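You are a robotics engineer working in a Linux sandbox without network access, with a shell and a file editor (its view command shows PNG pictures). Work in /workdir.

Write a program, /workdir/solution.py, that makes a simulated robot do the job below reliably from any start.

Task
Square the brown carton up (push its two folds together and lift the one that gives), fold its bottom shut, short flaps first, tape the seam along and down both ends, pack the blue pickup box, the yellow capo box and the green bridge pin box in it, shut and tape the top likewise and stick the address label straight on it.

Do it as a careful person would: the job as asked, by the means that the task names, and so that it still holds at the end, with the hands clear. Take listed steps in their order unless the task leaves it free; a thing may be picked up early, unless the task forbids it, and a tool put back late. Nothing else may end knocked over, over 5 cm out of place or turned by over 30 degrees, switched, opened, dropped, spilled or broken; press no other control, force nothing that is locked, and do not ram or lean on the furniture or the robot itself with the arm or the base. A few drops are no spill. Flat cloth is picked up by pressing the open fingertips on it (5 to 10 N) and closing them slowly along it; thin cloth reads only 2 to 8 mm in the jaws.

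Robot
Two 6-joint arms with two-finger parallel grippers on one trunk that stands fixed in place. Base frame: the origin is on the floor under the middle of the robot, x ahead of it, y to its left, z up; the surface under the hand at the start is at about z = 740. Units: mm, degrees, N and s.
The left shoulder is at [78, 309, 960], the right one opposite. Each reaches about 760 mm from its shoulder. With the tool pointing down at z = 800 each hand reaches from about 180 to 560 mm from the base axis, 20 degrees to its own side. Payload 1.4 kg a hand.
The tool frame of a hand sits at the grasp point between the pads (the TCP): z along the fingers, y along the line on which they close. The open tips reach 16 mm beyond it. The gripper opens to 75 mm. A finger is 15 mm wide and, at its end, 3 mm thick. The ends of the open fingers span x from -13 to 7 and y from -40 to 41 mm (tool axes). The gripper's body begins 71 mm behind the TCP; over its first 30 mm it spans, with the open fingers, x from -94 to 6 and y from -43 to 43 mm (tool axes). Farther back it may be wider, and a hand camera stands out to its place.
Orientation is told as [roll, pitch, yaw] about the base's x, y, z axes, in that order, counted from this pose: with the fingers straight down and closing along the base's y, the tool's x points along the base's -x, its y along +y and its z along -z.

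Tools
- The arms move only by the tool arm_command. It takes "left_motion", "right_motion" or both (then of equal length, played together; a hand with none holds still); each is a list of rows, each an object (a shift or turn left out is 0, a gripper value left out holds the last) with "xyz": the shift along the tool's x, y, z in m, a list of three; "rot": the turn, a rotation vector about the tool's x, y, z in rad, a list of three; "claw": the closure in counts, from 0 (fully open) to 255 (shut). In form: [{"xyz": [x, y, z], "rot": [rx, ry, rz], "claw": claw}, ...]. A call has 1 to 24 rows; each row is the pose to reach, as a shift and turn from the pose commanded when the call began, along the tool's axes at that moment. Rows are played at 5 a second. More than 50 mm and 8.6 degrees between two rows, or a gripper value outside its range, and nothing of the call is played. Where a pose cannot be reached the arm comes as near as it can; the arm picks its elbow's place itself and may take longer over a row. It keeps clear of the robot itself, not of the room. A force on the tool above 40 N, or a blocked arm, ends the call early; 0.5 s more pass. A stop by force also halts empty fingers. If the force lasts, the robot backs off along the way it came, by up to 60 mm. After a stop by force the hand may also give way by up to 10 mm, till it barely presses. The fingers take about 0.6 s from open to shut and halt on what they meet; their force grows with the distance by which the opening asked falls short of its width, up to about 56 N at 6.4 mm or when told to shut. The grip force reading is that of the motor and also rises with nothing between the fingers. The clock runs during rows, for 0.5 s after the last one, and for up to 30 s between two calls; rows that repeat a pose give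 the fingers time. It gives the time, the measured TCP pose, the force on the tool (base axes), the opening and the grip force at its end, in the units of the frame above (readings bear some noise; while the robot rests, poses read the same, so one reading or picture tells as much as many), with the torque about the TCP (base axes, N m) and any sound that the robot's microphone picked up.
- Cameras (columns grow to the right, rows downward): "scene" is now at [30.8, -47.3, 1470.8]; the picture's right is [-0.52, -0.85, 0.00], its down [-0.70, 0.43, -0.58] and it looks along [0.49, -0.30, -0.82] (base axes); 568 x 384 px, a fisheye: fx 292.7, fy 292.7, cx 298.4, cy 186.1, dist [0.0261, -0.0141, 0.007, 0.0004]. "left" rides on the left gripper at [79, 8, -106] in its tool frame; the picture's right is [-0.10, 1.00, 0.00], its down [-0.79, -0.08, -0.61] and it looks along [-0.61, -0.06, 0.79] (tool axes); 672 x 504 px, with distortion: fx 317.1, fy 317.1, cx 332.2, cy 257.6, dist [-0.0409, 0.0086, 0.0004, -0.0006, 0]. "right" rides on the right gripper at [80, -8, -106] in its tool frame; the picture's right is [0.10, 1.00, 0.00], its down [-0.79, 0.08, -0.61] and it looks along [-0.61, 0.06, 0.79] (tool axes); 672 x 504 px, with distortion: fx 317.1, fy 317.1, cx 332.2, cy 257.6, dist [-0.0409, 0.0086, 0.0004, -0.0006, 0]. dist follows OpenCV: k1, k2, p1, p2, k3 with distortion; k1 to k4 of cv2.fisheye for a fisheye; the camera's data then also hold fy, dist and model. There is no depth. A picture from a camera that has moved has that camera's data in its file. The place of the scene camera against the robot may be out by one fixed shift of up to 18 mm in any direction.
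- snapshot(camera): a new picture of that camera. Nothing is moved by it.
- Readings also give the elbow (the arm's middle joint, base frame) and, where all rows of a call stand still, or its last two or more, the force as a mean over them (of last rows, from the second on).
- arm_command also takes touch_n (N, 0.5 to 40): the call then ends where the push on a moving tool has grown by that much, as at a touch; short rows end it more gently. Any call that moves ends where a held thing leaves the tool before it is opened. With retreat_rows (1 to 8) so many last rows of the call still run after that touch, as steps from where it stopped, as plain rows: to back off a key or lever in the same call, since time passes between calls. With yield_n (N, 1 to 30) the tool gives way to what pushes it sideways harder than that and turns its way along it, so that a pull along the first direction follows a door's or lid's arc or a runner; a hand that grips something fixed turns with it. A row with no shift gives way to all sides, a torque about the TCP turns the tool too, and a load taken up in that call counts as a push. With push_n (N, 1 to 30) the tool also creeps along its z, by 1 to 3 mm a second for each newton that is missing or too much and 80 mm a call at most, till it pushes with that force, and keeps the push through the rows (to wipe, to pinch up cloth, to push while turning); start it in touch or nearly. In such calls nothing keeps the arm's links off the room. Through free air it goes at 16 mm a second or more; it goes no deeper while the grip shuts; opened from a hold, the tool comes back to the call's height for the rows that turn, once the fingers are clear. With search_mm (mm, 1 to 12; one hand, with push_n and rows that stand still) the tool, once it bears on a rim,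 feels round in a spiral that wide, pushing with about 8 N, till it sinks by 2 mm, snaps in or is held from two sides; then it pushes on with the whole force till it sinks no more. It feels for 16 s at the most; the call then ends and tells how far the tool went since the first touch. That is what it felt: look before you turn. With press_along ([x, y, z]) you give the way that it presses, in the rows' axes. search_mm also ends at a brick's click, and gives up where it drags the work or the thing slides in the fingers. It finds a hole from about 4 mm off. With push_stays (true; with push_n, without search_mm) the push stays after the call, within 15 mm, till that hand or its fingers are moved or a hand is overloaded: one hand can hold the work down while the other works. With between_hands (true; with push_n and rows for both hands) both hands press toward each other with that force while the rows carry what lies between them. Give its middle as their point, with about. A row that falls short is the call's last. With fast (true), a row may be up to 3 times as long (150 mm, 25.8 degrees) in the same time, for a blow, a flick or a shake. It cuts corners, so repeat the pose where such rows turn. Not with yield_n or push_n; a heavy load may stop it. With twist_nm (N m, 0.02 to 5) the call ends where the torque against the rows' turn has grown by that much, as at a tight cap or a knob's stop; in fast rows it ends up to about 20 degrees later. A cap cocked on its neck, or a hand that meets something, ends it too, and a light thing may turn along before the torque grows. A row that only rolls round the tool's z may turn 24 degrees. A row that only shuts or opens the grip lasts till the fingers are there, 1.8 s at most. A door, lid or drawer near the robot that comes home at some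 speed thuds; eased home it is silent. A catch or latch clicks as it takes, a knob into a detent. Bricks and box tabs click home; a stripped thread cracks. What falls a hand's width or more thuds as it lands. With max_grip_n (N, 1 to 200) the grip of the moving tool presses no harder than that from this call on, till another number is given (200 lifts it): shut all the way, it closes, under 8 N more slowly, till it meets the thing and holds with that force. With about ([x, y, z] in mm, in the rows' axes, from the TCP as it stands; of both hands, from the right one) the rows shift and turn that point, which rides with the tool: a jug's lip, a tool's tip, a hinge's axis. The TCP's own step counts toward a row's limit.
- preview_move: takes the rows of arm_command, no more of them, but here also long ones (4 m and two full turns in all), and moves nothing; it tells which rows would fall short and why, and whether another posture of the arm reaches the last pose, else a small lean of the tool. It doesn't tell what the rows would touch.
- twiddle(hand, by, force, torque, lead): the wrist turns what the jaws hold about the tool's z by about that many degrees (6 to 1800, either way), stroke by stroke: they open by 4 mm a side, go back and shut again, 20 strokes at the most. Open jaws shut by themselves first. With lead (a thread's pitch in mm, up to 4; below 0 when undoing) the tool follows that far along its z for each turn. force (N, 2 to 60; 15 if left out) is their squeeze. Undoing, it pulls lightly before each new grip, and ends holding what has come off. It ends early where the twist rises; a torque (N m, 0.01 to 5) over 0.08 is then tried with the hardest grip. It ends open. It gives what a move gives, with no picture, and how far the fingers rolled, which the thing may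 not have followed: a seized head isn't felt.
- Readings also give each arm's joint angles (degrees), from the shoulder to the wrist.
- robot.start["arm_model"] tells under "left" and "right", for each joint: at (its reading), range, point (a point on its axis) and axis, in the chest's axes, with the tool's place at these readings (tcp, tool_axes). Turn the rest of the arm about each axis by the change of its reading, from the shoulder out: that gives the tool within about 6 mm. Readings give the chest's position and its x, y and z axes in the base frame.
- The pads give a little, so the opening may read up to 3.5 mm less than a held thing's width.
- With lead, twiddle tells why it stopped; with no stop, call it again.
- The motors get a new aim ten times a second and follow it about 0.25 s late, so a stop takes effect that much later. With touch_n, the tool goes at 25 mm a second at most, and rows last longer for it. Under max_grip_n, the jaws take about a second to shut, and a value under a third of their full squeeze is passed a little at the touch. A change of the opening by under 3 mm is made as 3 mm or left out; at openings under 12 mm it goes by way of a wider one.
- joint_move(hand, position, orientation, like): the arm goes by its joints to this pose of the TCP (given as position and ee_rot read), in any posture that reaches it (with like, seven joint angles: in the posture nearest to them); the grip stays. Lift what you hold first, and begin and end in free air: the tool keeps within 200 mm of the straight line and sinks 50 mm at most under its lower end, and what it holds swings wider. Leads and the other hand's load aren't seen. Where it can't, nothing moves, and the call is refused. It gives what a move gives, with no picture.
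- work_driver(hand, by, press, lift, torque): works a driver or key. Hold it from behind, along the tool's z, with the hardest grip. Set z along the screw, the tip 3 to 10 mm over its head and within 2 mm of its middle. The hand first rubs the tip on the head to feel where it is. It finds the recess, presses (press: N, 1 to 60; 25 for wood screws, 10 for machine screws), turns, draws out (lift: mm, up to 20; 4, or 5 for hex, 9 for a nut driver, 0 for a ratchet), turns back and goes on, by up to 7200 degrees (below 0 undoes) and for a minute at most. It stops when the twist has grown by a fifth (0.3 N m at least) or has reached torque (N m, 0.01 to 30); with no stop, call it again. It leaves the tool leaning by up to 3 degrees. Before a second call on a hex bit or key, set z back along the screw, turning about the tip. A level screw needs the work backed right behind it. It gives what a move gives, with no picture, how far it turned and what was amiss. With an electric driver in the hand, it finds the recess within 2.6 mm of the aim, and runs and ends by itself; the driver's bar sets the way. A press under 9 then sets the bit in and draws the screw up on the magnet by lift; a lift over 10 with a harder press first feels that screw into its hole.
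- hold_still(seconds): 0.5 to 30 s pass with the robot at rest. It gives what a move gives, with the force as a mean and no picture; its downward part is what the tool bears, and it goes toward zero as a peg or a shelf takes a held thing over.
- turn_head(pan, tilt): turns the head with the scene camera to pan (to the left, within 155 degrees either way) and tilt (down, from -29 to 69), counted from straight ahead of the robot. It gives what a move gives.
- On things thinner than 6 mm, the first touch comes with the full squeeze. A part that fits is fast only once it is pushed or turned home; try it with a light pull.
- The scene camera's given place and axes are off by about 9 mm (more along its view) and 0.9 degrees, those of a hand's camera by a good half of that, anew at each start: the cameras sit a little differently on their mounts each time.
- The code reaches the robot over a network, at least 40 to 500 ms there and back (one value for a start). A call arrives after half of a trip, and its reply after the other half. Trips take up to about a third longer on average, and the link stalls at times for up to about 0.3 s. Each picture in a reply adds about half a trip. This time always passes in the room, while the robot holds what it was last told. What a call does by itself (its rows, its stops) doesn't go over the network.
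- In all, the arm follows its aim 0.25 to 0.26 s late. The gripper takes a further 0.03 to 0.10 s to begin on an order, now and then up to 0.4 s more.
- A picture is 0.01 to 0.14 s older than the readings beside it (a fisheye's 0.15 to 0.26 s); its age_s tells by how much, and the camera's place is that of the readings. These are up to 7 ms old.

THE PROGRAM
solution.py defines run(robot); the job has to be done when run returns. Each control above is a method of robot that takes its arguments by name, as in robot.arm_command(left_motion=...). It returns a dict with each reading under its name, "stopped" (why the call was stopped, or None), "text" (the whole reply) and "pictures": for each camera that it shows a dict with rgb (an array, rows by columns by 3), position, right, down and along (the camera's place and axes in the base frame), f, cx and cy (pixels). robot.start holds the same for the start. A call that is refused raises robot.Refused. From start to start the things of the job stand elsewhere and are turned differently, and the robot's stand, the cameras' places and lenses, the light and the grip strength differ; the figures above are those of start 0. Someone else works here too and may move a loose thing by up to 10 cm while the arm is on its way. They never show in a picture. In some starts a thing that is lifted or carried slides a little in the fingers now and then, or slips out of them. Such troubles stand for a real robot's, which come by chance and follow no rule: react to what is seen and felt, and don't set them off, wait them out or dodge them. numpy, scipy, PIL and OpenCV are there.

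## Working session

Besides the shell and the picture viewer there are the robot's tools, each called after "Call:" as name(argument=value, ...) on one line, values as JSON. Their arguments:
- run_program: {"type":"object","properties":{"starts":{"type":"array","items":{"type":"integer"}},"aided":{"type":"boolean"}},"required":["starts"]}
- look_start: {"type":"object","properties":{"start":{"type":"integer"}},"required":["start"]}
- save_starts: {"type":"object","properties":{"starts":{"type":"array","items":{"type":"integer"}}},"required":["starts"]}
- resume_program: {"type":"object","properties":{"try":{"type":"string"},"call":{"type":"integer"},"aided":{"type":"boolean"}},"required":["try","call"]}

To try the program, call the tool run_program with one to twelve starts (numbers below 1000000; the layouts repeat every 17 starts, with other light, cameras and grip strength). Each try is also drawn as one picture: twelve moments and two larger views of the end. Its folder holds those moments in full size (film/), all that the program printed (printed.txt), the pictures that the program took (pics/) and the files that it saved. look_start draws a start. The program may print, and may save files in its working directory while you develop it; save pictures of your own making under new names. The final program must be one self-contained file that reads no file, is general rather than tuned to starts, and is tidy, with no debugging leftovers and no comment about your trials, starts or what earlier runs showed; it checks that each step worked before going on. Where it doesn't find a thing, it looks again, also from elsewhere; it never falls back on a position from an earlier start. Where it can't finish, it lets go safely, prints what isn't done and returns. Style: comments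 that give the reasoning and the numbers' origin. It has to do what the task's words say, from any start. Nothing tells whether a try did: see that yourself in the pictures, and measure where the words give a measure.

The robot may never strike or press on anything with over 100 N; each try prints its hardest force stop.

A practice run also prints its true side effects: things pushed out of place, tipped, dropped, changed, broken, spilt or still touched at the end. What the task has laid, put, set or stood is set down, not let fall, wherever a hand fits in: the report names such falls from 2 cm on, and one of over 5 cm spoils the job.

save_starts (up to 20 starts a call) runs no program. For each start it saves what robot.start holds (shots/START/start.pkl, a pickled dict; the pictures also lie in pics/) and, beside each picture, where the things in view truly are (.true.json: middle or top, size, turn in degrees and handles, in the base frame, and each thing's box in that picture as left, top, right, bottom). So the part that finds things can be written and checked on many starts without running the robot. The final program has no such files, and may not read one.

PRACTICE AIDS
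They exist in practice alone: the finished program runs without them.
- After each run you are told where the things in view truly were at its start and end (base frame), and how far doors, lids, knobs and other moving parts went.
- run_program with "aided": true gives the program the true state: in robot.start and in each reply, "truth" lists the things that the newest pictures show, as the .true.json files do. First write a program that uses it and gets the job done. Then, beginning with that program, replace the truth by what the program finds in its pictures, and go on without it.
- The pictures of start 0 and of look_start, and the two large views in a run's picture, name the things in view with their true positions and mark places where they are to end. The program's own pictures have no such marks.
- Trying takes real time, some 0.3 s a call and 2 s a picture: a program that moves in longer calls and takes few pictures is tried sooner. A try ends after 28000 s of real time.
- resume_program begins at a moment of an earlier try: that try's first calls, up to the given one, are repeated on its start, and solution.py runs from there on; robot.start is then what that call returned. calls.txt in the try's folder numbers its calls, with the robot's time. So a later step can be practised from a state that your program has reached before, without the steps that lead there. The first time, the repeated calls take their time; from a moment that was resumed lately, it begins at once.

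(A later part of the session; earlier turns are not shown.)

Call:
run_program(starts=[59,62,48,49,50,77,52,53], aided=true)

```text
start 59: the program ran to its end; ended at 1666 s after 905 calls; force stops 0; side effects: none; picture: runs/106_start59/film.png
truly, at the start (base frame, mm): brown carton middle [323.0, -242.0, 742.0], turned -78.0 degrees; blue pickup box middle [277.0, -5.0, 758.0], turned -31.0 degrees; brown carton inside top [279.0, -251.0, 818.0], turned -78.0 degrees; yellow capo box middle [439.0, 60.0, 754.0], turned 36.0 degrees; green bridge pin box middle [404.0, -56.0, 753.0], turned -5.0 degrees; address label middle [569.0, 25.0, 815.0], turned -92.0 degrees; new potentiometer middle [313.0, 317.0, 758.0], turned -90.0 degrees; brown carton front bottom flap middle [236.0, -260.0, 742.0], turned to 0.0 degrees (shut 90.0, open 0.0); brown carton left bottom flap middle [232.0, -225.0, 748.0], turned to 0.0 degrees (shut 90.0, open 0.0); chrome dome knob middle [260.0, 310.0, 749.0], turned -90.0 degrees; brown carton left wall middle [316.0, -208.0, 748.0], turned to 2.0 degrees (shut 90.0, open 0.0); bare single coil middle [372.0, 295.0, 749.0], turned -90.0 degrees; knurled brass nut middle [206.0, 300.0, 756.0], turned -90.0 degrees; brown carton back bottom flap middle [266.0, -407.0, 751.0], turned to 0.0 degrees (shut 90.0, open 0.0); new potentiometer middle [313.0, 249.0, 758.0], turned -90.0 degrees; brown carton back wall middle [353.0, -389.0, 751.0], turned to 178.0 degrees (shut 90.0, open 0.0)
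truly, at the end (base frame, mm): brown carton middle [476.0, -219.0, 792.0], turned -67.0 degrees; address label middle [409.0, -247.0, 845.0], turned -157.0 degrees; brown carton back top flap middle [372.0, -270.0, 843.0], turned to 90.1 degrees (shut 90.0, open 0.0); brown carton right top flap middle [434.0, -320.0, 839.0], turned to 89.8 degrees (shut 90.0, open 0.0); brown carton back wall middle [337.0, -285.0, 792.0], turned to 92.5 degrees (shut 90.0, open 0.0); brown carton front top flap middle [440.0, -234.0, 843.0], turned to 90.1 degrees (shut 90.0, open 0.0); brown carton left top flap middle [379.0, -183.0, 837.0], turned to 93.0 degrees (shut 90.0, open 0.0); brown carton right wall middle [450.0, -355.0, 792.0], turned to 87.5 degrees (shut 90.0, open 0.0); brown carton left wall middle [362.0, -149.0, 792.0], turned to 87.5 degrees (shut 90.0, open 0.0); new potentiometer middle [313.0, 181.0, 758.0], turned -90.0 degrees; chrome dome knob middle [260.0, 190.0, 749.0], turned -90.0 degrees; knurled brass nut middle [206.0, 200.0, 756.0], turned -90.0 degrees; cream coil cover middle [372.0, 180.0, 749.0], turned -90.0 degrees; new potentiometer middle [313.0, 249.0, 758.0], turned -90.0 degrees; chrome dome knob middle [260.0, 250.0, 749.0], turned -90.0 degrees; knurled brass nut middle [206.0, 250.0, 756.0], turned -90.0 degrees
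truly, parts that move: brown carton front bottom flap turns from 90 (shut) to 0 (open) degrees: 0 at the start, -2.7 to 90.4 on the way, 89.9 at the end; brown carton left bottom flap turns from 90 (shut) to 0 (open) degrees: 0 at the start, 0 to 167.5 on the way, 89.7 at the end; brown carton left wall turns from 90 (shut) to 0 (open) degrees: 2 at the start, 2 to 135 on the way, 87.5 at the end; brown carton back bottom flap turns from 90 (shut) to 0 (open) degrees: 0 at the start, -14.3 to 90.3 on the way, 90 at the end; brown carton back wall turns from 90 (shut) to 0 (open) degrees: 178 at the start, 45 to 178 on the way, 92.5 at the end; brown carton left top flap turns from 90 (shut) to 0 (open) degrees: 0 at the start, 0 to 166 on the way, 93 at the end; brown carton front top flap turns from 90 (shut) to 0 (open) degrees: 0 at the start, -4.2 to 90.3 on the way, 90.1 at the end; brown carton back top flap turns from 90 (shut) to 0 (open) degrees: 0 at the start, -0.8 to 90.3 on the way, 90.1 at the end
END None

start 62: the program ran to its end; ended at 1692 s after 922 calls; force stops 0; side effects: none; picture: runs/106_start62/film.png
truly, at the start (base frame, mm): blue pickup box middle [261.0, 81.0, 758.0], turned 111.0 degrees; brown carton inside top [342.0, -160.0, 818.0], turned -86.0 degrees; yellow capo box middle [411.0, 72.0, 754.0], turned 136.0 degrees; green bridge pin box middle [453.0, 190.0, 753.0], turned 128.0 degrees; address label middle [584.0, 97.0, 815.0], turned -85.0 degrees; new potentiometer middle [363.0, 417.0, 758.0], turned -90.0 degrees; chrome dome knob middle [310.0, 410.0, 749.0], turned -90.0 degrees; knurled brass nut middle [256.0, 400.0, 756.0], turned -90.0 degrees; bare single coil middle [422.0, 395.0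, 749.0], turned -90.0 degrees; new potentiometer middle [363.0, 349.0, 758.0], turned -90.0 degrees; chrome dome knob middle [310.0, 350.0, 749.0], turned -90.0 degrees; knurled brass nut middle [256.0, 350.0, 756.0], turned -90.0 degrees; bare single coil middle [480.0, 395.0, 749.0], turned -90.0 degrees; nut rail middle [256.0, 350.0, 747.0], turned -90.0 degrees; brown carton left bottom flap middle [299.0, -128.0, 748.0], turned to 0.0 degrees (shut 90.0, open 0.0); brown carton front bottom flap middle [298.0, -163.0, 742.0], turned to 0.0 degrees (shut 90.0, open 0.0)
truly, at the end (base frame, mm): brown carton middle [490.0, -179.0, 792.0], turned -59.0 degrees; address label middle [427.0, -221.0, 845.0], turned -149.0 degrees; brown carton back top flap middle [395.0, -244.0, 843.0], turned to 90.1 degrees (shut 90.0, open 0.0); brown carton right top flap middle [463.0, -285.0, 839.0], turned to 90.2 degrees (shut 90.0, open 0.0); brown carton back wall middle [362.0, -263.0, 792.0], turned to 92.5 degrees (shut 90.0, open 0.0); brown carton left top flap middle [389.0, -157.0, 838.0], turned to 91.9 degrees (shut 90.0, open 0.0); brown carton front top flap middle [458.0, -198.0, 843.0], turned to 90.2 degrees (shut 90.0, open 0.0); brown carton right wall middle [484.0, -317.0, 792.0], turned to 87.5 degrees (shut 90.0, open 0.0); brown carton back bottom flap middle [395.0, -244.0, 742.0], turned to 90.0 degrees (shut 90.0, open 0.0); brown carton left wall middle [368.0, -125.0, 792.0], turned to 87.5 degrees (shut 90.0, open 0.0); red tape gun middle [420.0, -525.0, 769.0], turned 2.0 degrees; knurled brass nut middle [256.0, 300.0, 756.0], turned -90.0 degrees; chrome dome knob middle [310.0, 290.0, 749.0], turned -90.0 degrees; new potentiometer middle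 [363.0, 281.0, 758.0], turned -90.0 degrees; cream coil cover middle [422.0, 280.0, 749.0], turned -90.0 degrees; knurled brass nut middle [256.0, 350.0, 756.0], turned -90.0 degrees
truly, parts that move: brown carton left bottom flap turns from 90 (shut) to 0 (open) degrees: 0 at the start, 0 to 166 on the way, 89.7 at the end; brown carton front bottom flap turns from 90 (shut) to 0 (open) degrees: 0 at the start, -1.3 to 90.3 on the way, 89.9 at the end; brown carton back bottom flap turns from 90 (shut) to 0 (open) degrees: 0 at the start, -15.3 to 90.3 on the way, 90 at the end; brown carton left wall turns from 90 (shut) to 0 (open) degrees: 2 at the start, 2 to 135 on the way, 87.5 at the end; brown carton left top flap turns from 90 (shut) to 0 (open) degrees: 0 at the start, 0 to 166.4 on the way, 91.9 at the end; brown carton front top flap turns from 90 (shut) to 0 (open) degrees: 0 at the start, -2.8 to 90.4 on the way, 90.2 at the end; brown carton back wall turns from 90 (shut) to 0 (open) degrees: 178 at the start, 45 to 178 on the way, 92.5 at the end; brown carton back top flap turns from 90 (shut) to 0 (open) degrees: 0 at the start, 0 to 90.3 on the way, 90.1 at the end
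an arm fell short; letting go and looking again
an arm fell short; letting go and looking again
END None

start 48: the program ran to its end; ended at 1806 s after 945 calls; force stops 0; side effects: none; picture: runs/106_start48/film.png
truly, at the start (base frame, mm): blue pickup box middle [295.0, 3.0, 758.0], turned -89.0 degrees; brown carton inside top [316.0, -184.0, 818.0], turned -90.0 degrees; yellow capo box middle [406.0, 24.0, 754.0], turned 98.0 degrees; green bridge pin box middle [549.0, 9.0, 753.0], turned 3.0 degrees; address label middle [658.0, 91.0, 815.0], turned -104.0 degrees; knurled brass nut middle [306.0, 350.0, 756.0], turned -90.0 degrees; chrome dome knob middle [360.0, 360.0, 749.0], turned -90.0 degrees; knurled brass nut middle [306.0, 300.0, 756.0], turned -90.0 degrees; nut rail middle [306.0, 300.0, 747.0], turned -90.0 degrees; new potentiometer middle [413.0, 367.0, 758.0], turned -90.0 degrees; chrome dome knob middle [360.0, 300.0, 749.0], turned -90.0 degrees; knurled brass nut middle [306.0, 250.0, 756.0], turned -90.0 degrees; new potentiometer middle [413.0, 299.0, 758.0], turned -90.0 degrees; brown carton left bottom flap middle [276.0, -149.0, 748.0], turned to 0.0 degrees (shut 90.0, open 0.0); chrome dome knob middle [360.0, 240.0, 749.0], turned -90.0 degrees; brown carton front bottom flap middle [272.0, -184.0, 742.0], turned to 0.0 degrees (shut 90.0, open 0.0)
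truly, at the end (base frame, mm): brown carton middle [492.0, -176.0, 792.0], turned -58.0 degrees; address label middle [428.0, -220.0, 845.0], turned -149.0 degrees; brown carton back top flap middle [398.0, -243.0, 843.0], turned to 90.1 degrees (shut 90.0, open 0.0); brown carton back wall middle [365.0, -264.0, 792.0], turned to 92.6 degrees (shut 90.0, open 0.0); brown carton right top flap middle [467.0, -283.0, 839.0], turned to 89.9 degrees (shut 90.0, open 0.0); brown carton left top flap middle [391.0, -157.0, 838.0], turned to 92.0 degrees (shut 90.0, open 0.0); brown carton front top flap middle [460.0, -197.0, 843.0], turned to 90.2 degrees (shut 90.0, open 0.0); brown carton right wall middle [488.0, -315.0, 792.0], turned to 87.4 degrees (shut 90.0, open 0.0); brown carton back bottom flap middle [398.0, -243.0, 742.0], turned to 90.0 degrees (shut 90.0, open 0.0); knurled brass nut middle [306.0, 250.0, 756.0], turned -90.0 degrees; brown carton left wall middle [369.0, -125.0, 792.0], turned to 87.4 degrees (shut 90.0, open 0.0); chrome dome knob middle [360.0, 240.0, 749.0], turned -90.0 degrees; knurled brass nut middle [306.0, 300.0, 756.0], turned -90.0 degrees; new potentiometer middle [413.0, 231.0, 758.0], turned -90.0 degrees; nut rail middle [306.0, 300.0, 747.0], turned -90.0 degrees; chrome dome knob middle [360.0, 300.0, 749.0], turned -90.0 degrees
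truly, parts that move: brown carton left bottom flap turns from 90 (shut) to 0 (open) degrees: 0 at the start, 0 to 164.9 on the way, 89.7 at the end; brown carton front bottom flap turns from 90 (shut) to 0 (open) degrees: 0 at the start, -3.5 to 90.3 on the way, 89.9 at the end; brown carton back bottom flap turns from 90 (shut) to 0 (open) degrees: 0 at the start, -13.9 to 90.3 on the way, 90 at the end; brown carton back wall turns from 90 (shut) to 0 (open) degrees: 178 at the start, 45 to 178 on the way, 92.6 at the end; brown carton left wall turns from 90 (shut) to 0 (open) degrees: 2 at the start, 2 to 135 on the way, 87.4 at the end; brown carton left top flap turns from 90 (shut) to 0 (open) degrees: 0 at the start, 0 to 166.3 on the way, 92 at the end; brown carton front top flap turns from 90 (shut) to 0 (open) degrees: 0 at the start, -4.1 to 90.4 on the way, 90.2 at the end; brown carton back top flap turns from 90 (shut) to 0 (open) degrees: 0 at the start, -0.7 to 90.4 on the way, 90.1 at the end
END None

start 49: the program ran to its end; ended at 1602 s after 919 calls; force stops 0; side effects: none; picture: runs/106_start49/film.png
truly, at the start (base frame, mm): brown carton middle [468.0, -122.0, 742.0], turned -87.0 degrees; blue pickup box middle [350.0, 36.0, 758.0], turned -111.0 degrees; brown carton inside top [424.0, -124.0, 818.0], turned -87.0 degrees; yellow capo box middle [468.0, 64.0, 754.0], turned 122.0 degrees; green bridge pin box middle [558.0, 87.0, 753.0], turned -106.0 degrees; address label middle [715.0, 46.0, 815.0], turned -61.0 degrees; knurled brass nut middle [356.0, 350.0, 756.0], turned -90.0 degrees; knurled brass nut middle [356.0, 300.0, 756.0], turned -90.0 degrees; chrome dome knob middle [410.0, 360.0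, 749.0], turned -90.0 degrees; brown carton left bottom flap middle [382.0, -91.0, 748.0], turned to 0.0 degrees (shut 90.0, open 0.0); nut rail middle [356.0, 300.0, 747.0], turned -90.0 degrees; brown carton front bottom flap middle [379.0, -126.0, 742.0], turned to 0.0 degrees (shut 90.0, open 0.0); chrome dome knob middle [410.0, 300.0, 749.0], turned -90.0 degrees; knurled brass nut middle [356.0, 250.0, 756.0], turned -90.0 degrees; new potentiometer middle [463.0, 367.0, 758.0], turned -90.0 degrees; brown carton back bottom flap middle [386.0, -276.0, 751.0], turned to 0.0 degrees (shut 90.0, open 0.0)
truly, at the end (base frame, mm): brown carton middle [493.0, -182.0, 792.0], turned -59.0 degrees; address label middle [431.0, -227.0, 845.0], turned -149.0 degrees; brown carton back top flap middle [398.0, -247.0, 843.0], turned to 90.1 degrees (shut 90.0, open 0.0); brown carton back wall middle [365.0, -266.0, 792.0], turned to 92.6 degrees (shut 90.0, open 0.0); brown carton right top flap middle [466.0, -288.0, 839.0], turned to 90.5 degrees (shut 90.0, open 0.0); brown carton left top flap middle [392.0, -160.0, 837.0], turned to 92.7 degrees (shut 90.0, open 0.0); brown carton front top flap middle [461.0, -201.0, 843.0], turned to 90.1 degrees (shut 90.0, open 0.0); brown carton right wall middle [487.0, -320.0, 792.0], turned to 87.4 degrees (shut 90.0, open 0.0); brown carton back bottom flap middle [398.0, -247.0, 742.0], turned to 90.0 degrees (shut 90.0, open 0.0); knurled brass nut middle [356.0, 250.0, 756.0], turned -90.0 degrees; brown carton left wall middle [371.0, -128.0, 792.0], turned to 87.4 degrees (shut 90.0, open 0.0); chrome dome knob middle [410.0, 240.0, 749.0], turned -90.0 degrees; knurled brass nut middle [356.0, 300.0, 756.0],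 turned -90.0 degrees; nut rail middle [356.0, 300.0, 747.0], turned -90.0 degrees; new potentiometer middle [463.0, 231.0, 758.0], turned -90.0 degrees; chrome dome knob middle [410.0, 300.0, 749.0], turned -90.0 degrees
truly, parts that move: brown carton left bottom flap turns from 90 (shut) to 0 (open) degrees: 0 at the start, 0 to 166.5 on the way, 89.7 at the end; brown carton front bottom flap turns from 90 (shut) to 0 (open) degrees: 0 at the start, -2.2 to 90.4 on the way, 89.9 at the end; brown carton back bottom flap turns from 90 (shut) to 0 (open) degrees: 0 at the start, -14.7 to 90.4 on the way, 90 at the end; brown carton left wall turns from 90 (shut) to 0 (open) degrees: 2 at the start, 2 to 135 on the way, 87.4 at the end; brown carton left top flap turns from 90 (shut) to 0 (open) degrees: 0 at the start, 0 to 166.9 on the way, 92.7 at the end; brown carton front top flap turns from 90 (shut) to 0 (open) degrees: 0 at the start, -7 to 90.4 on the way, 90.1 at the end; brown carton back wall turns from 90 (shut) to 0 (open) degrees: 178 at the start, 45 to 178 on the way, 92.6 at the end; brown carton back top flap turns from 90 (shut) to 0 (open) degrees: 0 at the start, -0.1 to 90.4 on the way, 90.1 at the end
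END None

start 50: the program ran to its end; ended at 1596 s after 893 calls; force stops 0; side effects: none; picture: runs/106_start50/film.png
truly, at the start (base frame, mm): brown carton middle [455.0, -85.0, 742.0], turned -79.0 degrees; blue pickup box middle [288.0, 241.0, 758.0], turned 101.0 degrees; brown carton inside top [411.0, -94.0, 818.0], turned -79.0 degrees; yellow capo box middle [369.0, 109.0, 754.0], turned 133.0 degrees; green bridge pin box middle [414.0, 230.0, 753.0], turned -61.0 degrees; address label middle [660.0, 143.0, 815.0], turned -98.0 degrees; brown carton front bottom flap middle [368.0, -102.0, 742.0], turned to 0.0 degrees (shut 90.0, open 0.0); brown carton left bottom flap middle [365.0, -67.0, 748.0], turned to 0.0 degrees (shut 90.0, open 0.0); brown carton back bottom flap middle [396.0, -249.0, 751.0], turned to 0.0 degrees (shut 90.0, open 0.0); chrome dome knob middle [360.0, 340.0, 749.0], turned -90.0 degrees; new potentiometer middle [413.0, 331.0, 758.0], turned -90.0 degrees; brown carton left wall middle [448.0, -51.0, 748.0], turned to 2.0 degrees (shut 90.0, open 0.0); knurled brass nut middle [306.0, 350.0, 756.0], turned -90.0 degrees; cream coil cover middle [472.0, 330.0, 749.0], turned -90.0 degrees; brown carton back wall middle [483.0, -232.0, 751.0], turned to 178.0 degrees (shut 90.0, open 0.0); knurled brass nut middle [306.0, 400.0, 756.0], turned -90.0 degrees
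truly, at the end (base frame, mm): brown carton middle [504.0, -181.0, 792.0], turned -103.0 degrees; address label middle [432.0, -165.0, 845.0], turned 167.0 degrees; brown carton right top flap middle [410.0, -238.0, 839.0], turned to 89.9 degrees (shut 90.0, open 0.0); brown carton right wall middle [403.0, -276.0, 792.0], turned to 87.5 degrees (shut 90.0, open 0.0); brown carton back top flap middle [390.0, -161.0, 843.0], turned to 90.1 degrees (shut 90.0, open 0.0); brown carton front top flap middle [467.0, -173.0, 843.0], turned to 90.2 degrees (shut 90.0, open 0.0); brown carton back wall middle [353.0, -153.0, 792.0], turned to 92.5 degrees (shut 90.0, open 0.0); red tape gun middle [453.0, -422.0, 769.0], turned 9.0 degrees; brown carton left top flap middle [446.0, -95.0, 838.0], turned to 91.8 degrees (shut 90.0, open 0.0); brown carton left wall middle [453.0, -58.0, 792.0], turned to 87.5 degrees (shut 90.0, open 0.0); knurled brass nut middle [306.0, 350.0, 756.0], turned -90.0 degrees; bass side tuner middle [331.0, -650.0, 766.0], turned -90.0 degrees; chrome dome knob middle [360.0, 340.0, 749.0], turned -90.0 degrees; new potentiometer middle [413.0, 331.0, 758.0], turned -90.0 degrees; treble side tuner middle [405.0, -650.0, 766.0], turned -90.0 degrees; knurled brass nut middle [306.0, 400.0, 756.0], turned -90.0 degrees
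truly, parts that move: brown carton front bottom flap turns from 90 (shut) to 0 (open) degrees: 0 at the start, -2.4 to 90.3 on the way, 90 at the end; brown carton left bottom flap turns from 90 (shut) to 0 (open) degrees: 0 at the start, 0 to 164.5 on the way, 89.7 at the end; brown carton back bottom flap turns from 90 (shut) to 0 (open) degrees: 0 at the start, -15.7 to 90.3 on the way, 90 at the end; brown carton left wall turns from 90 (shut) to 0 (open) degrees: 2 at the start, 2 to 135 on the way, 87.5 at the end; brown carton back wall turns from 90 (shut) to 0 (open) degrees: 178 at the start, 45 to 178 on the way, 92.5 at the end; brown carton left top flap turns from 90 (shut) to 0 (open) degrees: 0 at the start, 0 to 166.5 on the way, 91.8 at the end; brown carton front top flap turns from 90 (shut) to 0 (open) degrees: 0 at the start, -3.8 to 90.4 on the way, 90.2 at the end; brown carton right bottom flap turns from 90 (shut) to 0 (open) degrees: -0 at the start, -0 to 165.3 on the way, 89.7 at the end
END None

start 77: the program ran to its end; ended at 1678 s after 901 calls; force stops 0; side effects: none; picture: runs/106_start77/film.png
truly, at the start (base frame, mm): brown carton middle [299.0, -197.0, 742.0], turned -92.0 degrees; blue pickup box middle [211.0, -10.0, 758.0], turned 137.0 degrees; brown carton inside top [254.0, -196.0, 818.0], turned -92.0 degrees; yellow capo box middle [297.0, 115.0, 754.0], turned -56.0 degrees; green bridge pin box middle [393.0, 60.0, 753.0], turned -94.0 degrees; address label middle [541.0, 80.0, 815.0], turned -86.0 degrees; brown carton back top flap middle [383.0, -349.0, 751.0], turned to 0.0 degrees (shut 90.0, open 0.0); brown carton back wall middle [294.0, -347.0, 751.0], turned to 178.0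 degrees (shut 90.0, open 0.0); brown carton front top flap middle [388.0, -199.0, 742.0], turned to 0.0 degrees (shut 90.0, open 0.0); brown carton left top flap middle [385.0, -164.0, 748.0], turned to 0.0 degrees (shut 90.0, open 0.0); brown carton left wall middle [300.0, -162.0, 748.0], turned to 2.0 degrees (shut 90.0, open 0.0); new potentiometer middle [313.0, 231.0, 758.0], turned -90.0 degrees; cream coil cover middle [372.0, 230.0, 749.0], turned -90.0 degrees; brown carton back bottom flap middle [206.0, -344.0, 751.0], turned to 0.0 degrees (shut 90.0, open 0.0); carton leaflet middle [581.0, -211.0, 873.0], turned -91.0 degrees; chrome dome knob middle [260.0, 240.0, 749.0], turned -90.0 degrees
truly, at the end (base frame, mm): brown carton middle [449.0, -233.0, 792.0], turned -71.0 degrees; address label middle [378.0, -257.0, 845.0], turned -161.0 degrees; brown carton back top flap middle [342.0, -275.0, 843.0], turned to 90.1 degrees (shut 90.0, open 0.0); brown carton right top flap middle [401.0, -330.0, 839.0], turned to 89.9 degrees (shut 90.0, open 0.0); brown carton back wall middle [305.0, -288.0, 792.0], turned to 91.9 degrees (shut 90.0, open 0.0); brown carton front top flap middle [413.0, -245.0, 843.0], turned to 90.2 degrees (shut 90.0, open 0.0); brown carton left top flap middle [354.0, -190.0, 837.0], turned to 93.1 degrees (shut 90.0, open 0.0); brown carton right wall middle [414.0, -366.0, 792.0], turned to 88.1 degrees (shut 90.0, open 0.0); brown carton left wall middle [340.0, -155.0, 792.0], turned to 88.1 degrees (shut 90.0, open 0.0); new potentiometer middle [313.0, 231.0, 758.0], turned -90.0 degrees; chrome dome knob middle [260.0, 240.0, 749.0], turned -90.0 degrees; cream coil cover middle [372.0, 230.0, 749.0], turned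 -90.0 degrees; knurled brass nut middle [206.0, 250.0, 756.0], turned -90.0 degrees; cream coil cover middle [430.0, 230.0, 749.0], turned -90.0 degrees; new potentiometer middle [313.0, 299.0, 758.0], turned -90.0 degrees; chrome dome knob middle [260.0, 300.0, 749.0], turned -90.0 degrees
truly, parts that move: brown carton back top flap turns from 90 (shut) to 0 (open) degrees: 0 at the start, -0.3 to 90.4 on the way, 90.1 at the end; brown carton back wall turns from 90 (shut) to 0 (open) degrees: 178 at the start, 45 to 178 on the way, 91.9 at the end; brown carton front top flap turns from 90 (shut) to 0 (open) degrees: 0 at the start, -2.7 to 90.3 on the way, 90.2 at the end; brown carton left top flap turns from 90 (shut) to 0 (open) degrees: 0 at the start, -0.1 to 166.3 on the way, 93.1 at the end; brown carton left wall turns from 90 (shut) to 0 (open) degrees: 2 at the start, 2 to 135 on the way, 88.1 at the end; brown carton back bottom flap turns from 90 (shut) to 0 (open) degrees: 0 at the start, -15.4 to 90.3 on the way, 90 at the end; brown carton left bottom flap turns from 90 (shut) to 0 (open) degrees: 0 at the start, 0 to 164.7 on the way, 89.7 at the end; brown carton front bottom flap turns from 90 (shut) to 0 (open) degrees: 0 at the start, -2.5 to 90.3 on the way, 89.9 at the end
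END None

start 52: the program ran to its end; ended at 1756 s after 1026 calls; force stops 0; side effects: none; picture: runs/106_start52/film.png
truly, at the start (base frame, mm): blue pickup box middle [223.0, 50.0, 758.0], turned -92.0 degrees; brown carton inside top [325.0, -210.0, 818.0], turned -93.0 degrees; yellow capo box middle [308.0, 50.0, 754.0], turned -89.0 degrees; green bridge pin box middle [411.0, 80.0, 753.0], turned -6.0 degrees; address label middle [528.0, 50.0, 815.0], turned -90.0 degrees; new potentiometer middle [313.0, 367.0, 758.0], turned -90.0 degrees; chrome dome knob middle [260.0, 360.0, 749.0], turned -90.0 degrees; knurled brass nut middle [206.0, 350.0, 756.0], turned -90.0 degrees; brown carton back wall middle [361.0, -362.0, 751.0], turned to 178.0 degrees (shut 90.0, open 0.0); brown carton left wall middle [372.0, -177.0, 748.0], turned to 2.0 degrees (shut 90.0, open 0.0); bare single coil middle [372.0, 345.0, 749.0], turned -90.0 degrees; new potentiometer middle [313.0, 299.0, 758.0], turned -90.0 degrees; chrome dome knob middle [260.0, 300.0, 749.0], turned -90.0 degrees; brown carton front top flap middle [458.0, -218.0, 742.0], turned to 0.0 degrees (shut 90.0, open 0.0); brown carton left top flap middle [456.0, -182.0, 748.0], turned to 0.0 degrees (shut 90.0, open 0.0); brown carton back top flap middle [450.0, -367.0, 751.0], turned to 0.0 degrees (shut 90.0, open 0.0)
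truly, at the end (base frame, mm): brown carton middle [481.0, -199.0, 792.0], turned -61.0 degrees; address label middle [414.0, -234.0, 845.0], turned -151.0 degrees; brown carton back top flap middle [382.0, -259.0, 843.0], turned to 90.1 degrees (shut 90.0, open 0.0); brown carton right top flap middle [450.0, -303.0, 838.0], turned to 91.6 degrees (shut 90.0, open 0.0); brown carton back wall middle [348.0, -278.0, 792.0], turned to 91.5 degrees (shut 90.0, open 0.0); brown carton left top flap middle [379.0, -174.0, 838.0], turned to 91.3 degrees (shut 90.0, open 0.0); brown carton front top flap middle [447.0, -218.0, 843.0], turned to 90.2 degrees (shut 90.0, open 0.0); brown carton right wall middle [469.0, -336.0, 792.0], turned to 88.5 degrees (shut 90.0, open 0.0); brown carton left wall middle [360.0, -141.0, 792.0], turned to 88.5 degrees (shut 90.0, open 0.0); new potentiometer middle [313.0, 231.0, 758.0], turned -90.0 degrees; chrome dome knob middle [260.0, 240.0, 749.0], turned -90.0 degrees; red tape gun middle [357.0, -559.0, 769.0], turned 2.0 degrees; cream coil cover middle [372.0, 230.0, 749.0], turned -90.0 degrees; knurled brass nut middle [206.0, 250.0, 756.0], turned -90.0 degrees; cream coil cover middle [430.0, 230.0, 749.0], turned -90.0 degrees; new potentiometer middle [313.0, 299.0, 758.0], turned -90.0 degrees
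truly, parts that move: brown carton back wall turns from 90 (shut) to 0 (open) degrees: 178 at the start, 45 to 178 on the way, 91.5 at the end; brown carton left wall turns from 90 (shut) to 0 (open) degrees: 2 at the start, 2 to 135 on the way, 88.5 at the end; brown carton front top flap turns from 90 (shut) to 0 (open) degrees: 0 at the start, -2.1 to 90.4 on the way, 90.2 at the end; brown carton left top flap turns from 90 (shut) to 0 (open) degrees: 0 at the start, 0 to 166.1 on the way, 91.3 at the end; brown carton back top flap turns from 90 (shut) to 0 (open) degrees: 0 at the start, 0 to 90.4 on the way, 90.1 at the end; brown carton back bottom flap turns from 90 (shut) to 0 (open) degrees: 0 at the start, -14.9 to 90.2 on the way, 90 at the end; brown carton left bottom flap turns from 90 (shut) to 0 (open) degrees: 0 at the start, 0 to 165.1 on the way, 89.7 at the end; brown carton front bottom flap turns from 90 (shut) to 0 (open) degrees: 0 at the start, -1.7 to 90.3 on the way, 89.9 at the end
stopped in row 4 (right hand): the held thing left the tool; the commanded pose is now the measured one; letting go and looking again
END None

start 53: the program ran to its end; ended at 1603 s after 999 calls; force stops 0; side effects: none; picture: runs/106_start53/film.png
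truly, at the start (base frame, mm): brown carton middle [414.0, -90.0, 742.0], turned -88.0 degrees; blue pickup box middle [367.0, 196.0, 758.0], turned -94.0 degrees; brown carton inside top [370.0, -91.0, 818.0], turned -88.0 degrees; yellow capo box middle [480.0, 97.0, 754.0], turned -87.0 degrees; green bridge pin box middle [575.0, 79.0, 753.0], turned -49.0 degrees; address label middle [700.0, 173.0, 815.0], turned -105.0 degrees; brown carton front bottom flap middle [325.0, -92.0, 742.0], turned to 0.0 degrees (shut 90.0, open 0.0); brown carton left bottom flap middle [328.0, -57.0, 748.0], turned to 0.0 degrees (shut 90.0, open 0.0); brown carton back bottom flap middle [329.0, -242.0, 751.0], turned to 0.0 degrees (shut 90.0, open 0.0); brown carton left wall middle [413.0, -55.0, 748.0], turned to 2.0 degrees (shut 90.0, open 0.0); brown carton back wall middle [418.0, -240.0, 751.0], turned to 178.0 degrees (shut 90.0, open 0.0); knurled brass nut middle [356.0, 350.0, 756.0], turned -90.0 degrees; chrome dome knob middle [410.0, 340.0, 749.0], turned -90.0 degrees; new potentiometer middle [463.0, 331.0, 758.0], turned -90.0 degrees; brown carton left top flap middle [498.0, -52.0, 748.0], turned to 0.0 degrees (shut 90.0, open 0.0); brown carton front top flap middle [503.0, -87.0, 742.0], turned to 0.0 degrees (shut 90.0, open 0.0)
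truly, at the end (base frame, mm): brown carton middle [487.0, -168.0, 792.0], turned -57.0 degrees; address label middle [424.0, -215.0, 845.0], turned -147.0 degrees; brown carton back top flap middle [394.0, -236.0, 843.0], turned to 90.1 degrees (shut 90.0, open 0.0); brown carton back wall middle [362.0, -257.0, 792.0], turned to 92.6 degrees (shut 90.0, open 0.0); brown carton right top flap middle [464.0, -275.0, 839.0], turned to 89.8 degrees (shut 90.0, open 0.0); brown carton left top flap middle [386.0, -150.0, 838.0], turned to 91.7 degrees (shut 90.0, open 0.0); brown carton front top flap middle [455.0, -188.0, 843.0], turned to 90.2 degrees (shut 90.0, open 0.0); brown carton right wall middle [486.0, -306.0, 792.0], turned to 87.4 degrees (shut 90.0, open 0.0); brown carton back bottom flap middle [394.0, -236.0, 742.0], turned to 90.0 degrees (shut 90.0, open 0.0); brown carton left wall middle [364.0, -118.0, 792.0], turned to 87.4 degrees (shut 90.0, open 0.0); red tape gun middle [504.0, -410.0, 769.0], turned -3.0 degrees; knurled brass nut middle [356.0, 350.0, 756.0], turned -90.0 degrees; chrome dome knob middle [410.0, 340.0, 749.0], turned -90.0 degrees; bass side tuner middle [381.0, -650.0, 766.0], turned -90.0 degrees; new potentiometer middle [463.0, 331.0, 758.0], turned -90.0 degrees; treble side tuner middle [455.0, -650.0, 766.0], turned -90.0 degrees
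truly, parts that move: brown carton front bottom flap turns from 90 (shut) to 0 (open) degrees: 0 at the start, -2.7 to 90.3 on the way, 89.9 at the end; brown carton left bottom flap turns from 90 (shut) to 0 (open) degrees: 0 at the start, 0 to 164.2 on the way, 89.7 at the end; brown carton back bottom flap turns from 90 (shut) to 0 (open) degrees: 0 at the start, -14.8 to 90.3 on the way, 90 at the end; brown carton left wall turns from 90 (shut) to 0 (open) degrees: 2 at the start, 2 to 135 on the way, 87.4 at the end; brown carton back wall turns from 90 (shut) to 0 (open) degrees: 178 at the start, 45 to 178 on the way, 92.6 at the end; brown carton left top flap turns from 90 (shut) to 0 (open) degrees: 0 at the start, -1.4 to 165.8 on the way, 91.7 at the end; brown carton front top flap turns from 90 (shut) to 0 (open) degrees: 0 at the start, -3.3 to 90.4 on the way, 90.2 at the end; brown carton back top flap turns from 90 (shut) to 0 (open) degrees: 0 at the start, -0.6 to 90.4 on the way, 90.1 at the end
the blue pickup box is not where it was; letting go and looking again
END None
```

View /workdir/runs/106_start59/film.png

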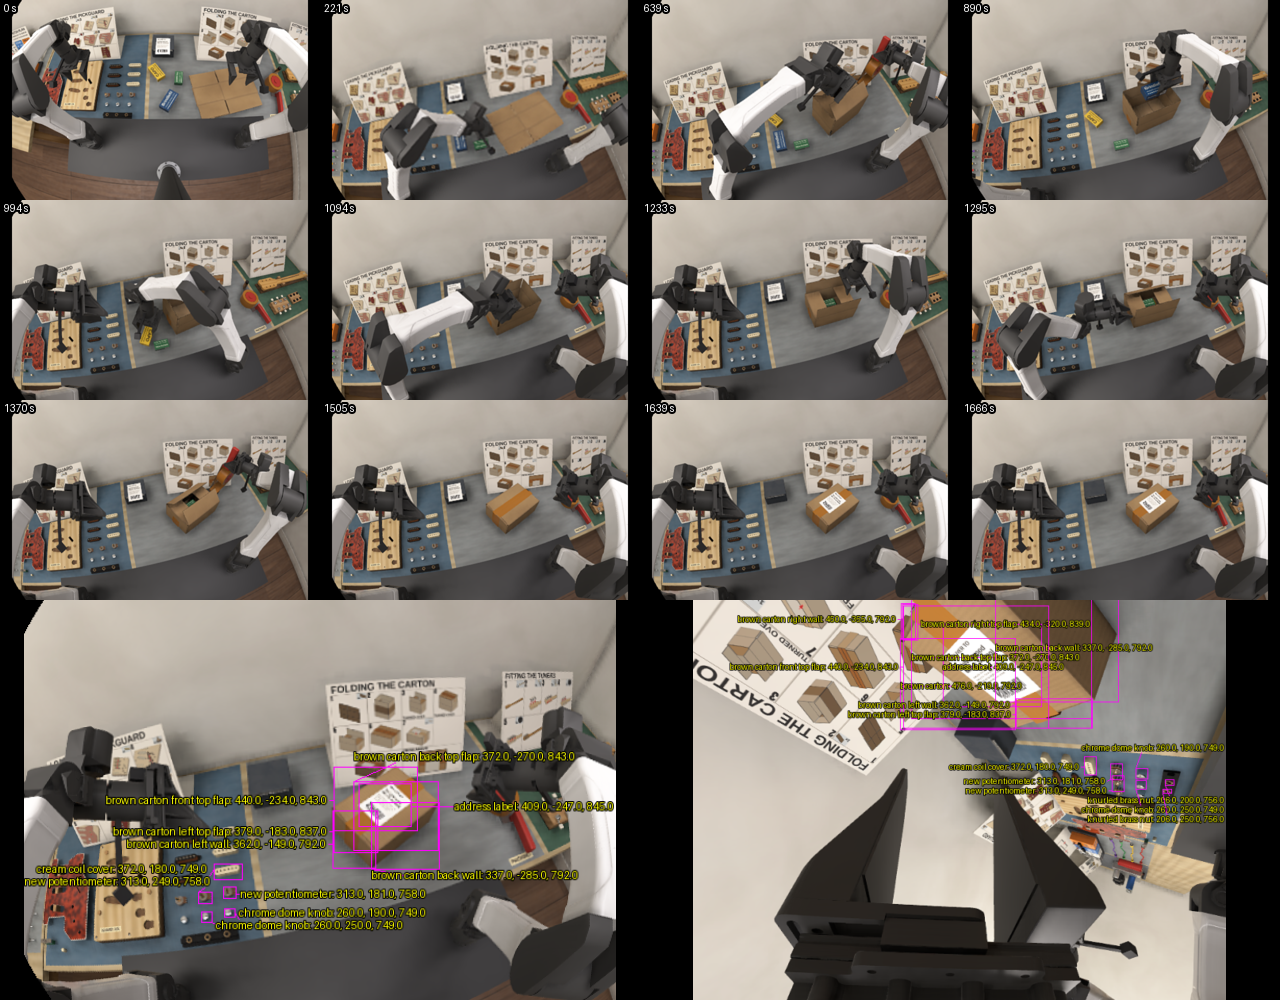

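```bash
cd /workdir; ls runs/106_start59 | grep -v '^[qv][0-9]' ; ls runs/106_start59/film; for r in runs/10[56]_start*; do echo "$r $(grep -a '^tape \[' $r/log.txt | sed 's/Counter//' | tr '\n' ' ' | cut -c1-200) $(tail -1 $r/log.txt | cut -c1-60)"; done; grep -a -B6 -A1 TROUBLE runs/106_start62/log.txt | cut -c1-330 | grep -v "^dry"
```

```text
calls.txt
film
film.png
log.txt
pics
printed.txt
solution.py
states.pkl
trace.txt
00_0s.png
01_221s.png
02_639s.png
03_890s.png
04_994s.png
05_1094s.png
06_1233s.png
07_1295s.png
08_1370s.png
09_1505s.png
10_1639s.png
11_1666s.png
runs/105_start51 tape [1.0, 1.0, 1.0] [True, True, True] ({'rip': 14, 'snap': 1}) tape [1.0, 1.0, 1.0] [True, True, True] ({'rip': 29, 'snap': 3})  label [3 53 2] yaw -91.47378420521312 0 [76.0, 114.0, 0.0]
runs/105_start54 tape [1.0, 1.0, 1.0] [True, True, True] ({'rip': 14, 'snap': 1}) tape [1.0, 1.0, 1.0] [True, True, True] ({'rip': 29, 'snap': 4})  label [0 52 -3] yaw 268.341291566834 0 [76.0, 114.0, 0.0]
runs/105_start56 tape [1.0, 1.0, 1.0] [True, True, True] ({'rip': 13, 'snap': 1}) tape [1.0, 1.0, 1.0] [True, True, True] ({'rip': 29, 'snap': 4})  label [0 52 3] yaw -90.70315576946692 0 [76.0, 114.0, 0.0]
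runs/105_start57 tape [1.0, 1.0, 1.0] [True, True, True] ({'rip': 14, 'snap': 1}) tape [1.0, 1.0, 1.0] [True, True, True] ({'rip': 33, 'snap': 6})  label [-1 52 3] yaw -91.22873901044869 0 [76.0, 114.0, 0.0]
runs/105_start58 tape [1.0, 1.0, 1.0] [True, True, True] ({'rip': 13, 'snap': 1}) tape [1.0, 1.0, 1.0] [True, True, True] ({'rip': 27, 'snap': 3})  label [0 53 -3] yaw -89.9797818239059 0 [76.0, 114.0, 0.0]
runs/105_start60 tape [1.0, 1.0, 1.0] [True, True, True] ({'rip': 14, 'snap': 1})  label [-334 22 -133] yaw 6.544820386215278 0 [76.0, 114.0, 0
runs/105_start61 tape [1.0, 1.0, 1.0] [True, True, True] ({'rip': 13, 'snap': 1}) tape [1.0, 1.0, 1.0] [True, True, True] ({'rip': 29, 'snap': 4})  label [0 52 -5] yaw -89.48481252942518 0 [76.0, 114.0, 0.0]
runs/105_start64 tape [1.0, 1.0, 1.0] [True, True, True] ({'rip': 14, 'snap': 1}) tape [1.0, 1.0, 1.0] [True, True, True] ({'rip': 28, 'snap': 2})  label [8 52 4] yaw -94.02153940940426 0 [76.0, 114.0, 0.0]
runs/106_start48 tape [1.0, 1.0, 1.0] [True, True, True] ({'rip': 12, 'snap': 1}) tape [1.0, 1.0, 1.0] [True, True, True] ({'rip': 27, 'snap': 3})  label [1 53 2] yaw -91.30823070497046 0 [76.0, 114.0, 0.0]
runs/106_start49 tape [1.0, 1.0, 1.0] [True, True, True] ({'rip': 13, 'snap': 1}) tape [1.0, 1.0, 1.0] [True, True, True] ({'rip': 26, 'snap': 3})  label [3 53 2] yaw -90.22762469855562 0 [76.0, 114.0, 0.0]
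runs/106_start50 tape [1.0, 1.0, 1.0] [True, True, True] ({'rip': 13, 'snap': 1}) tape [1.0, 1.0, 1.0] [True, True, True] ({'rip': 26, 'snap': 2})  label [-2 52 -1] yaw 270.26904648900563 0 [76.0, 114.0, 0.0]
runs/106_start52 tape [1.0, 1.0, 1.0] [True, True, True] ({'rip': 13, 'snap': 1}) tape [1.0, 1.0, 1.0] [True, True, True] ({'rip': 27, 'snap': 2})  label [-4 53 -1] yaw -90.54082655259893 0 [76.0, 114.0, 0.0]
runs/106_start53 tape [1.0, 1.0, 1.0] [True, True, True] ({'rip': 14, 'snap': 1}) tape [1.0, 1.0, 1.0] [True, True, True] ({'rip': 31, 'snap': 5})  label [0 52 3] yaw -89.9597723864666 0 [76.0, 114.0, 0.0]
runs/106_start59 tape [1.0, 1.0, 1.0] [True, True, True] ({'rip': 14, 'snap': 1}) tape [1.0, 1.0, 1.0] [True, True, True] ({'rip': 27, 'snap': 2})  label [-3 52 -3] yaw -90.39661067398177 0 [76.0, 114.0, 0.0]
runs/106_start62 tape [1.0, 1.0, 1.0] [True, True, True] ({'rip': 13, 'snap': 1}) tape [1.0, 1.0, 1.0] [True, True, True] ({'rip': 31, 'snap': 5})  label [2 52 1] yaw -90.07407785032287 0 [76.0, 114.0, 0.0]
runs/106_start77 tape [1.0, 1.0, 1.0] [True, True, True] ({'rip': 14, 'snap': 1}) tape [1.0, 1.0, 1.0] [True, True, True] ({'rip': 28, 'snap': 3})  label [-4 52 -1] yaw -90.38801221565943 0 [76.0, 114.0, 0.0]
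choose pack the blue pickup box -0.0 [3, 1, 4] station 0/4 room 41 q[20 33 109 33 90 -77] gap -4 to 14 [405 -112 877] by [-82 33 -82 14]
route left 0.0 17 [13 13] 
route right 0.0 20 [13.  4.] 
box blue pickup box [100.  52.  36.] [254.3  80.3 111.1  -0.2] 0.84
   414 blue pickup box  err [-2 1 0]
418 TEXT ["right hand out of reach, approached as far as the arm can: row 2 (row 2: the arm would meet the robot's body; short by 4.0 mm and 0.0 degrees)"]
418 TROUBLE an arm fell short
route right 0.0 20 [13 13] 
--
choose pack the blue pickup box -0.05 [3, -1, 4] station 0/4 room 30 q[5 31 111 32 89 88] gap -4 to 10 [435 -333 877] by [-82 33 -82 14]
route left 0.0 17 [13 13] 
route right 0.0 20 [13. -2.] 
box blue pickup box [100.  52.  36.] [254.6  80.5 111.   -0.2] 0.85
   440 blue pickup box  err [-2 1 0]
445 TEXT ["right hand out of reach, approached as far as the arm can: row 3 (row 3: the arm would meet the robot's body; short by 14.0 mm and 0.0 degrees)"]
445 TROUBLE an arm fell short
route right 0.0 20 [13 13] 
```

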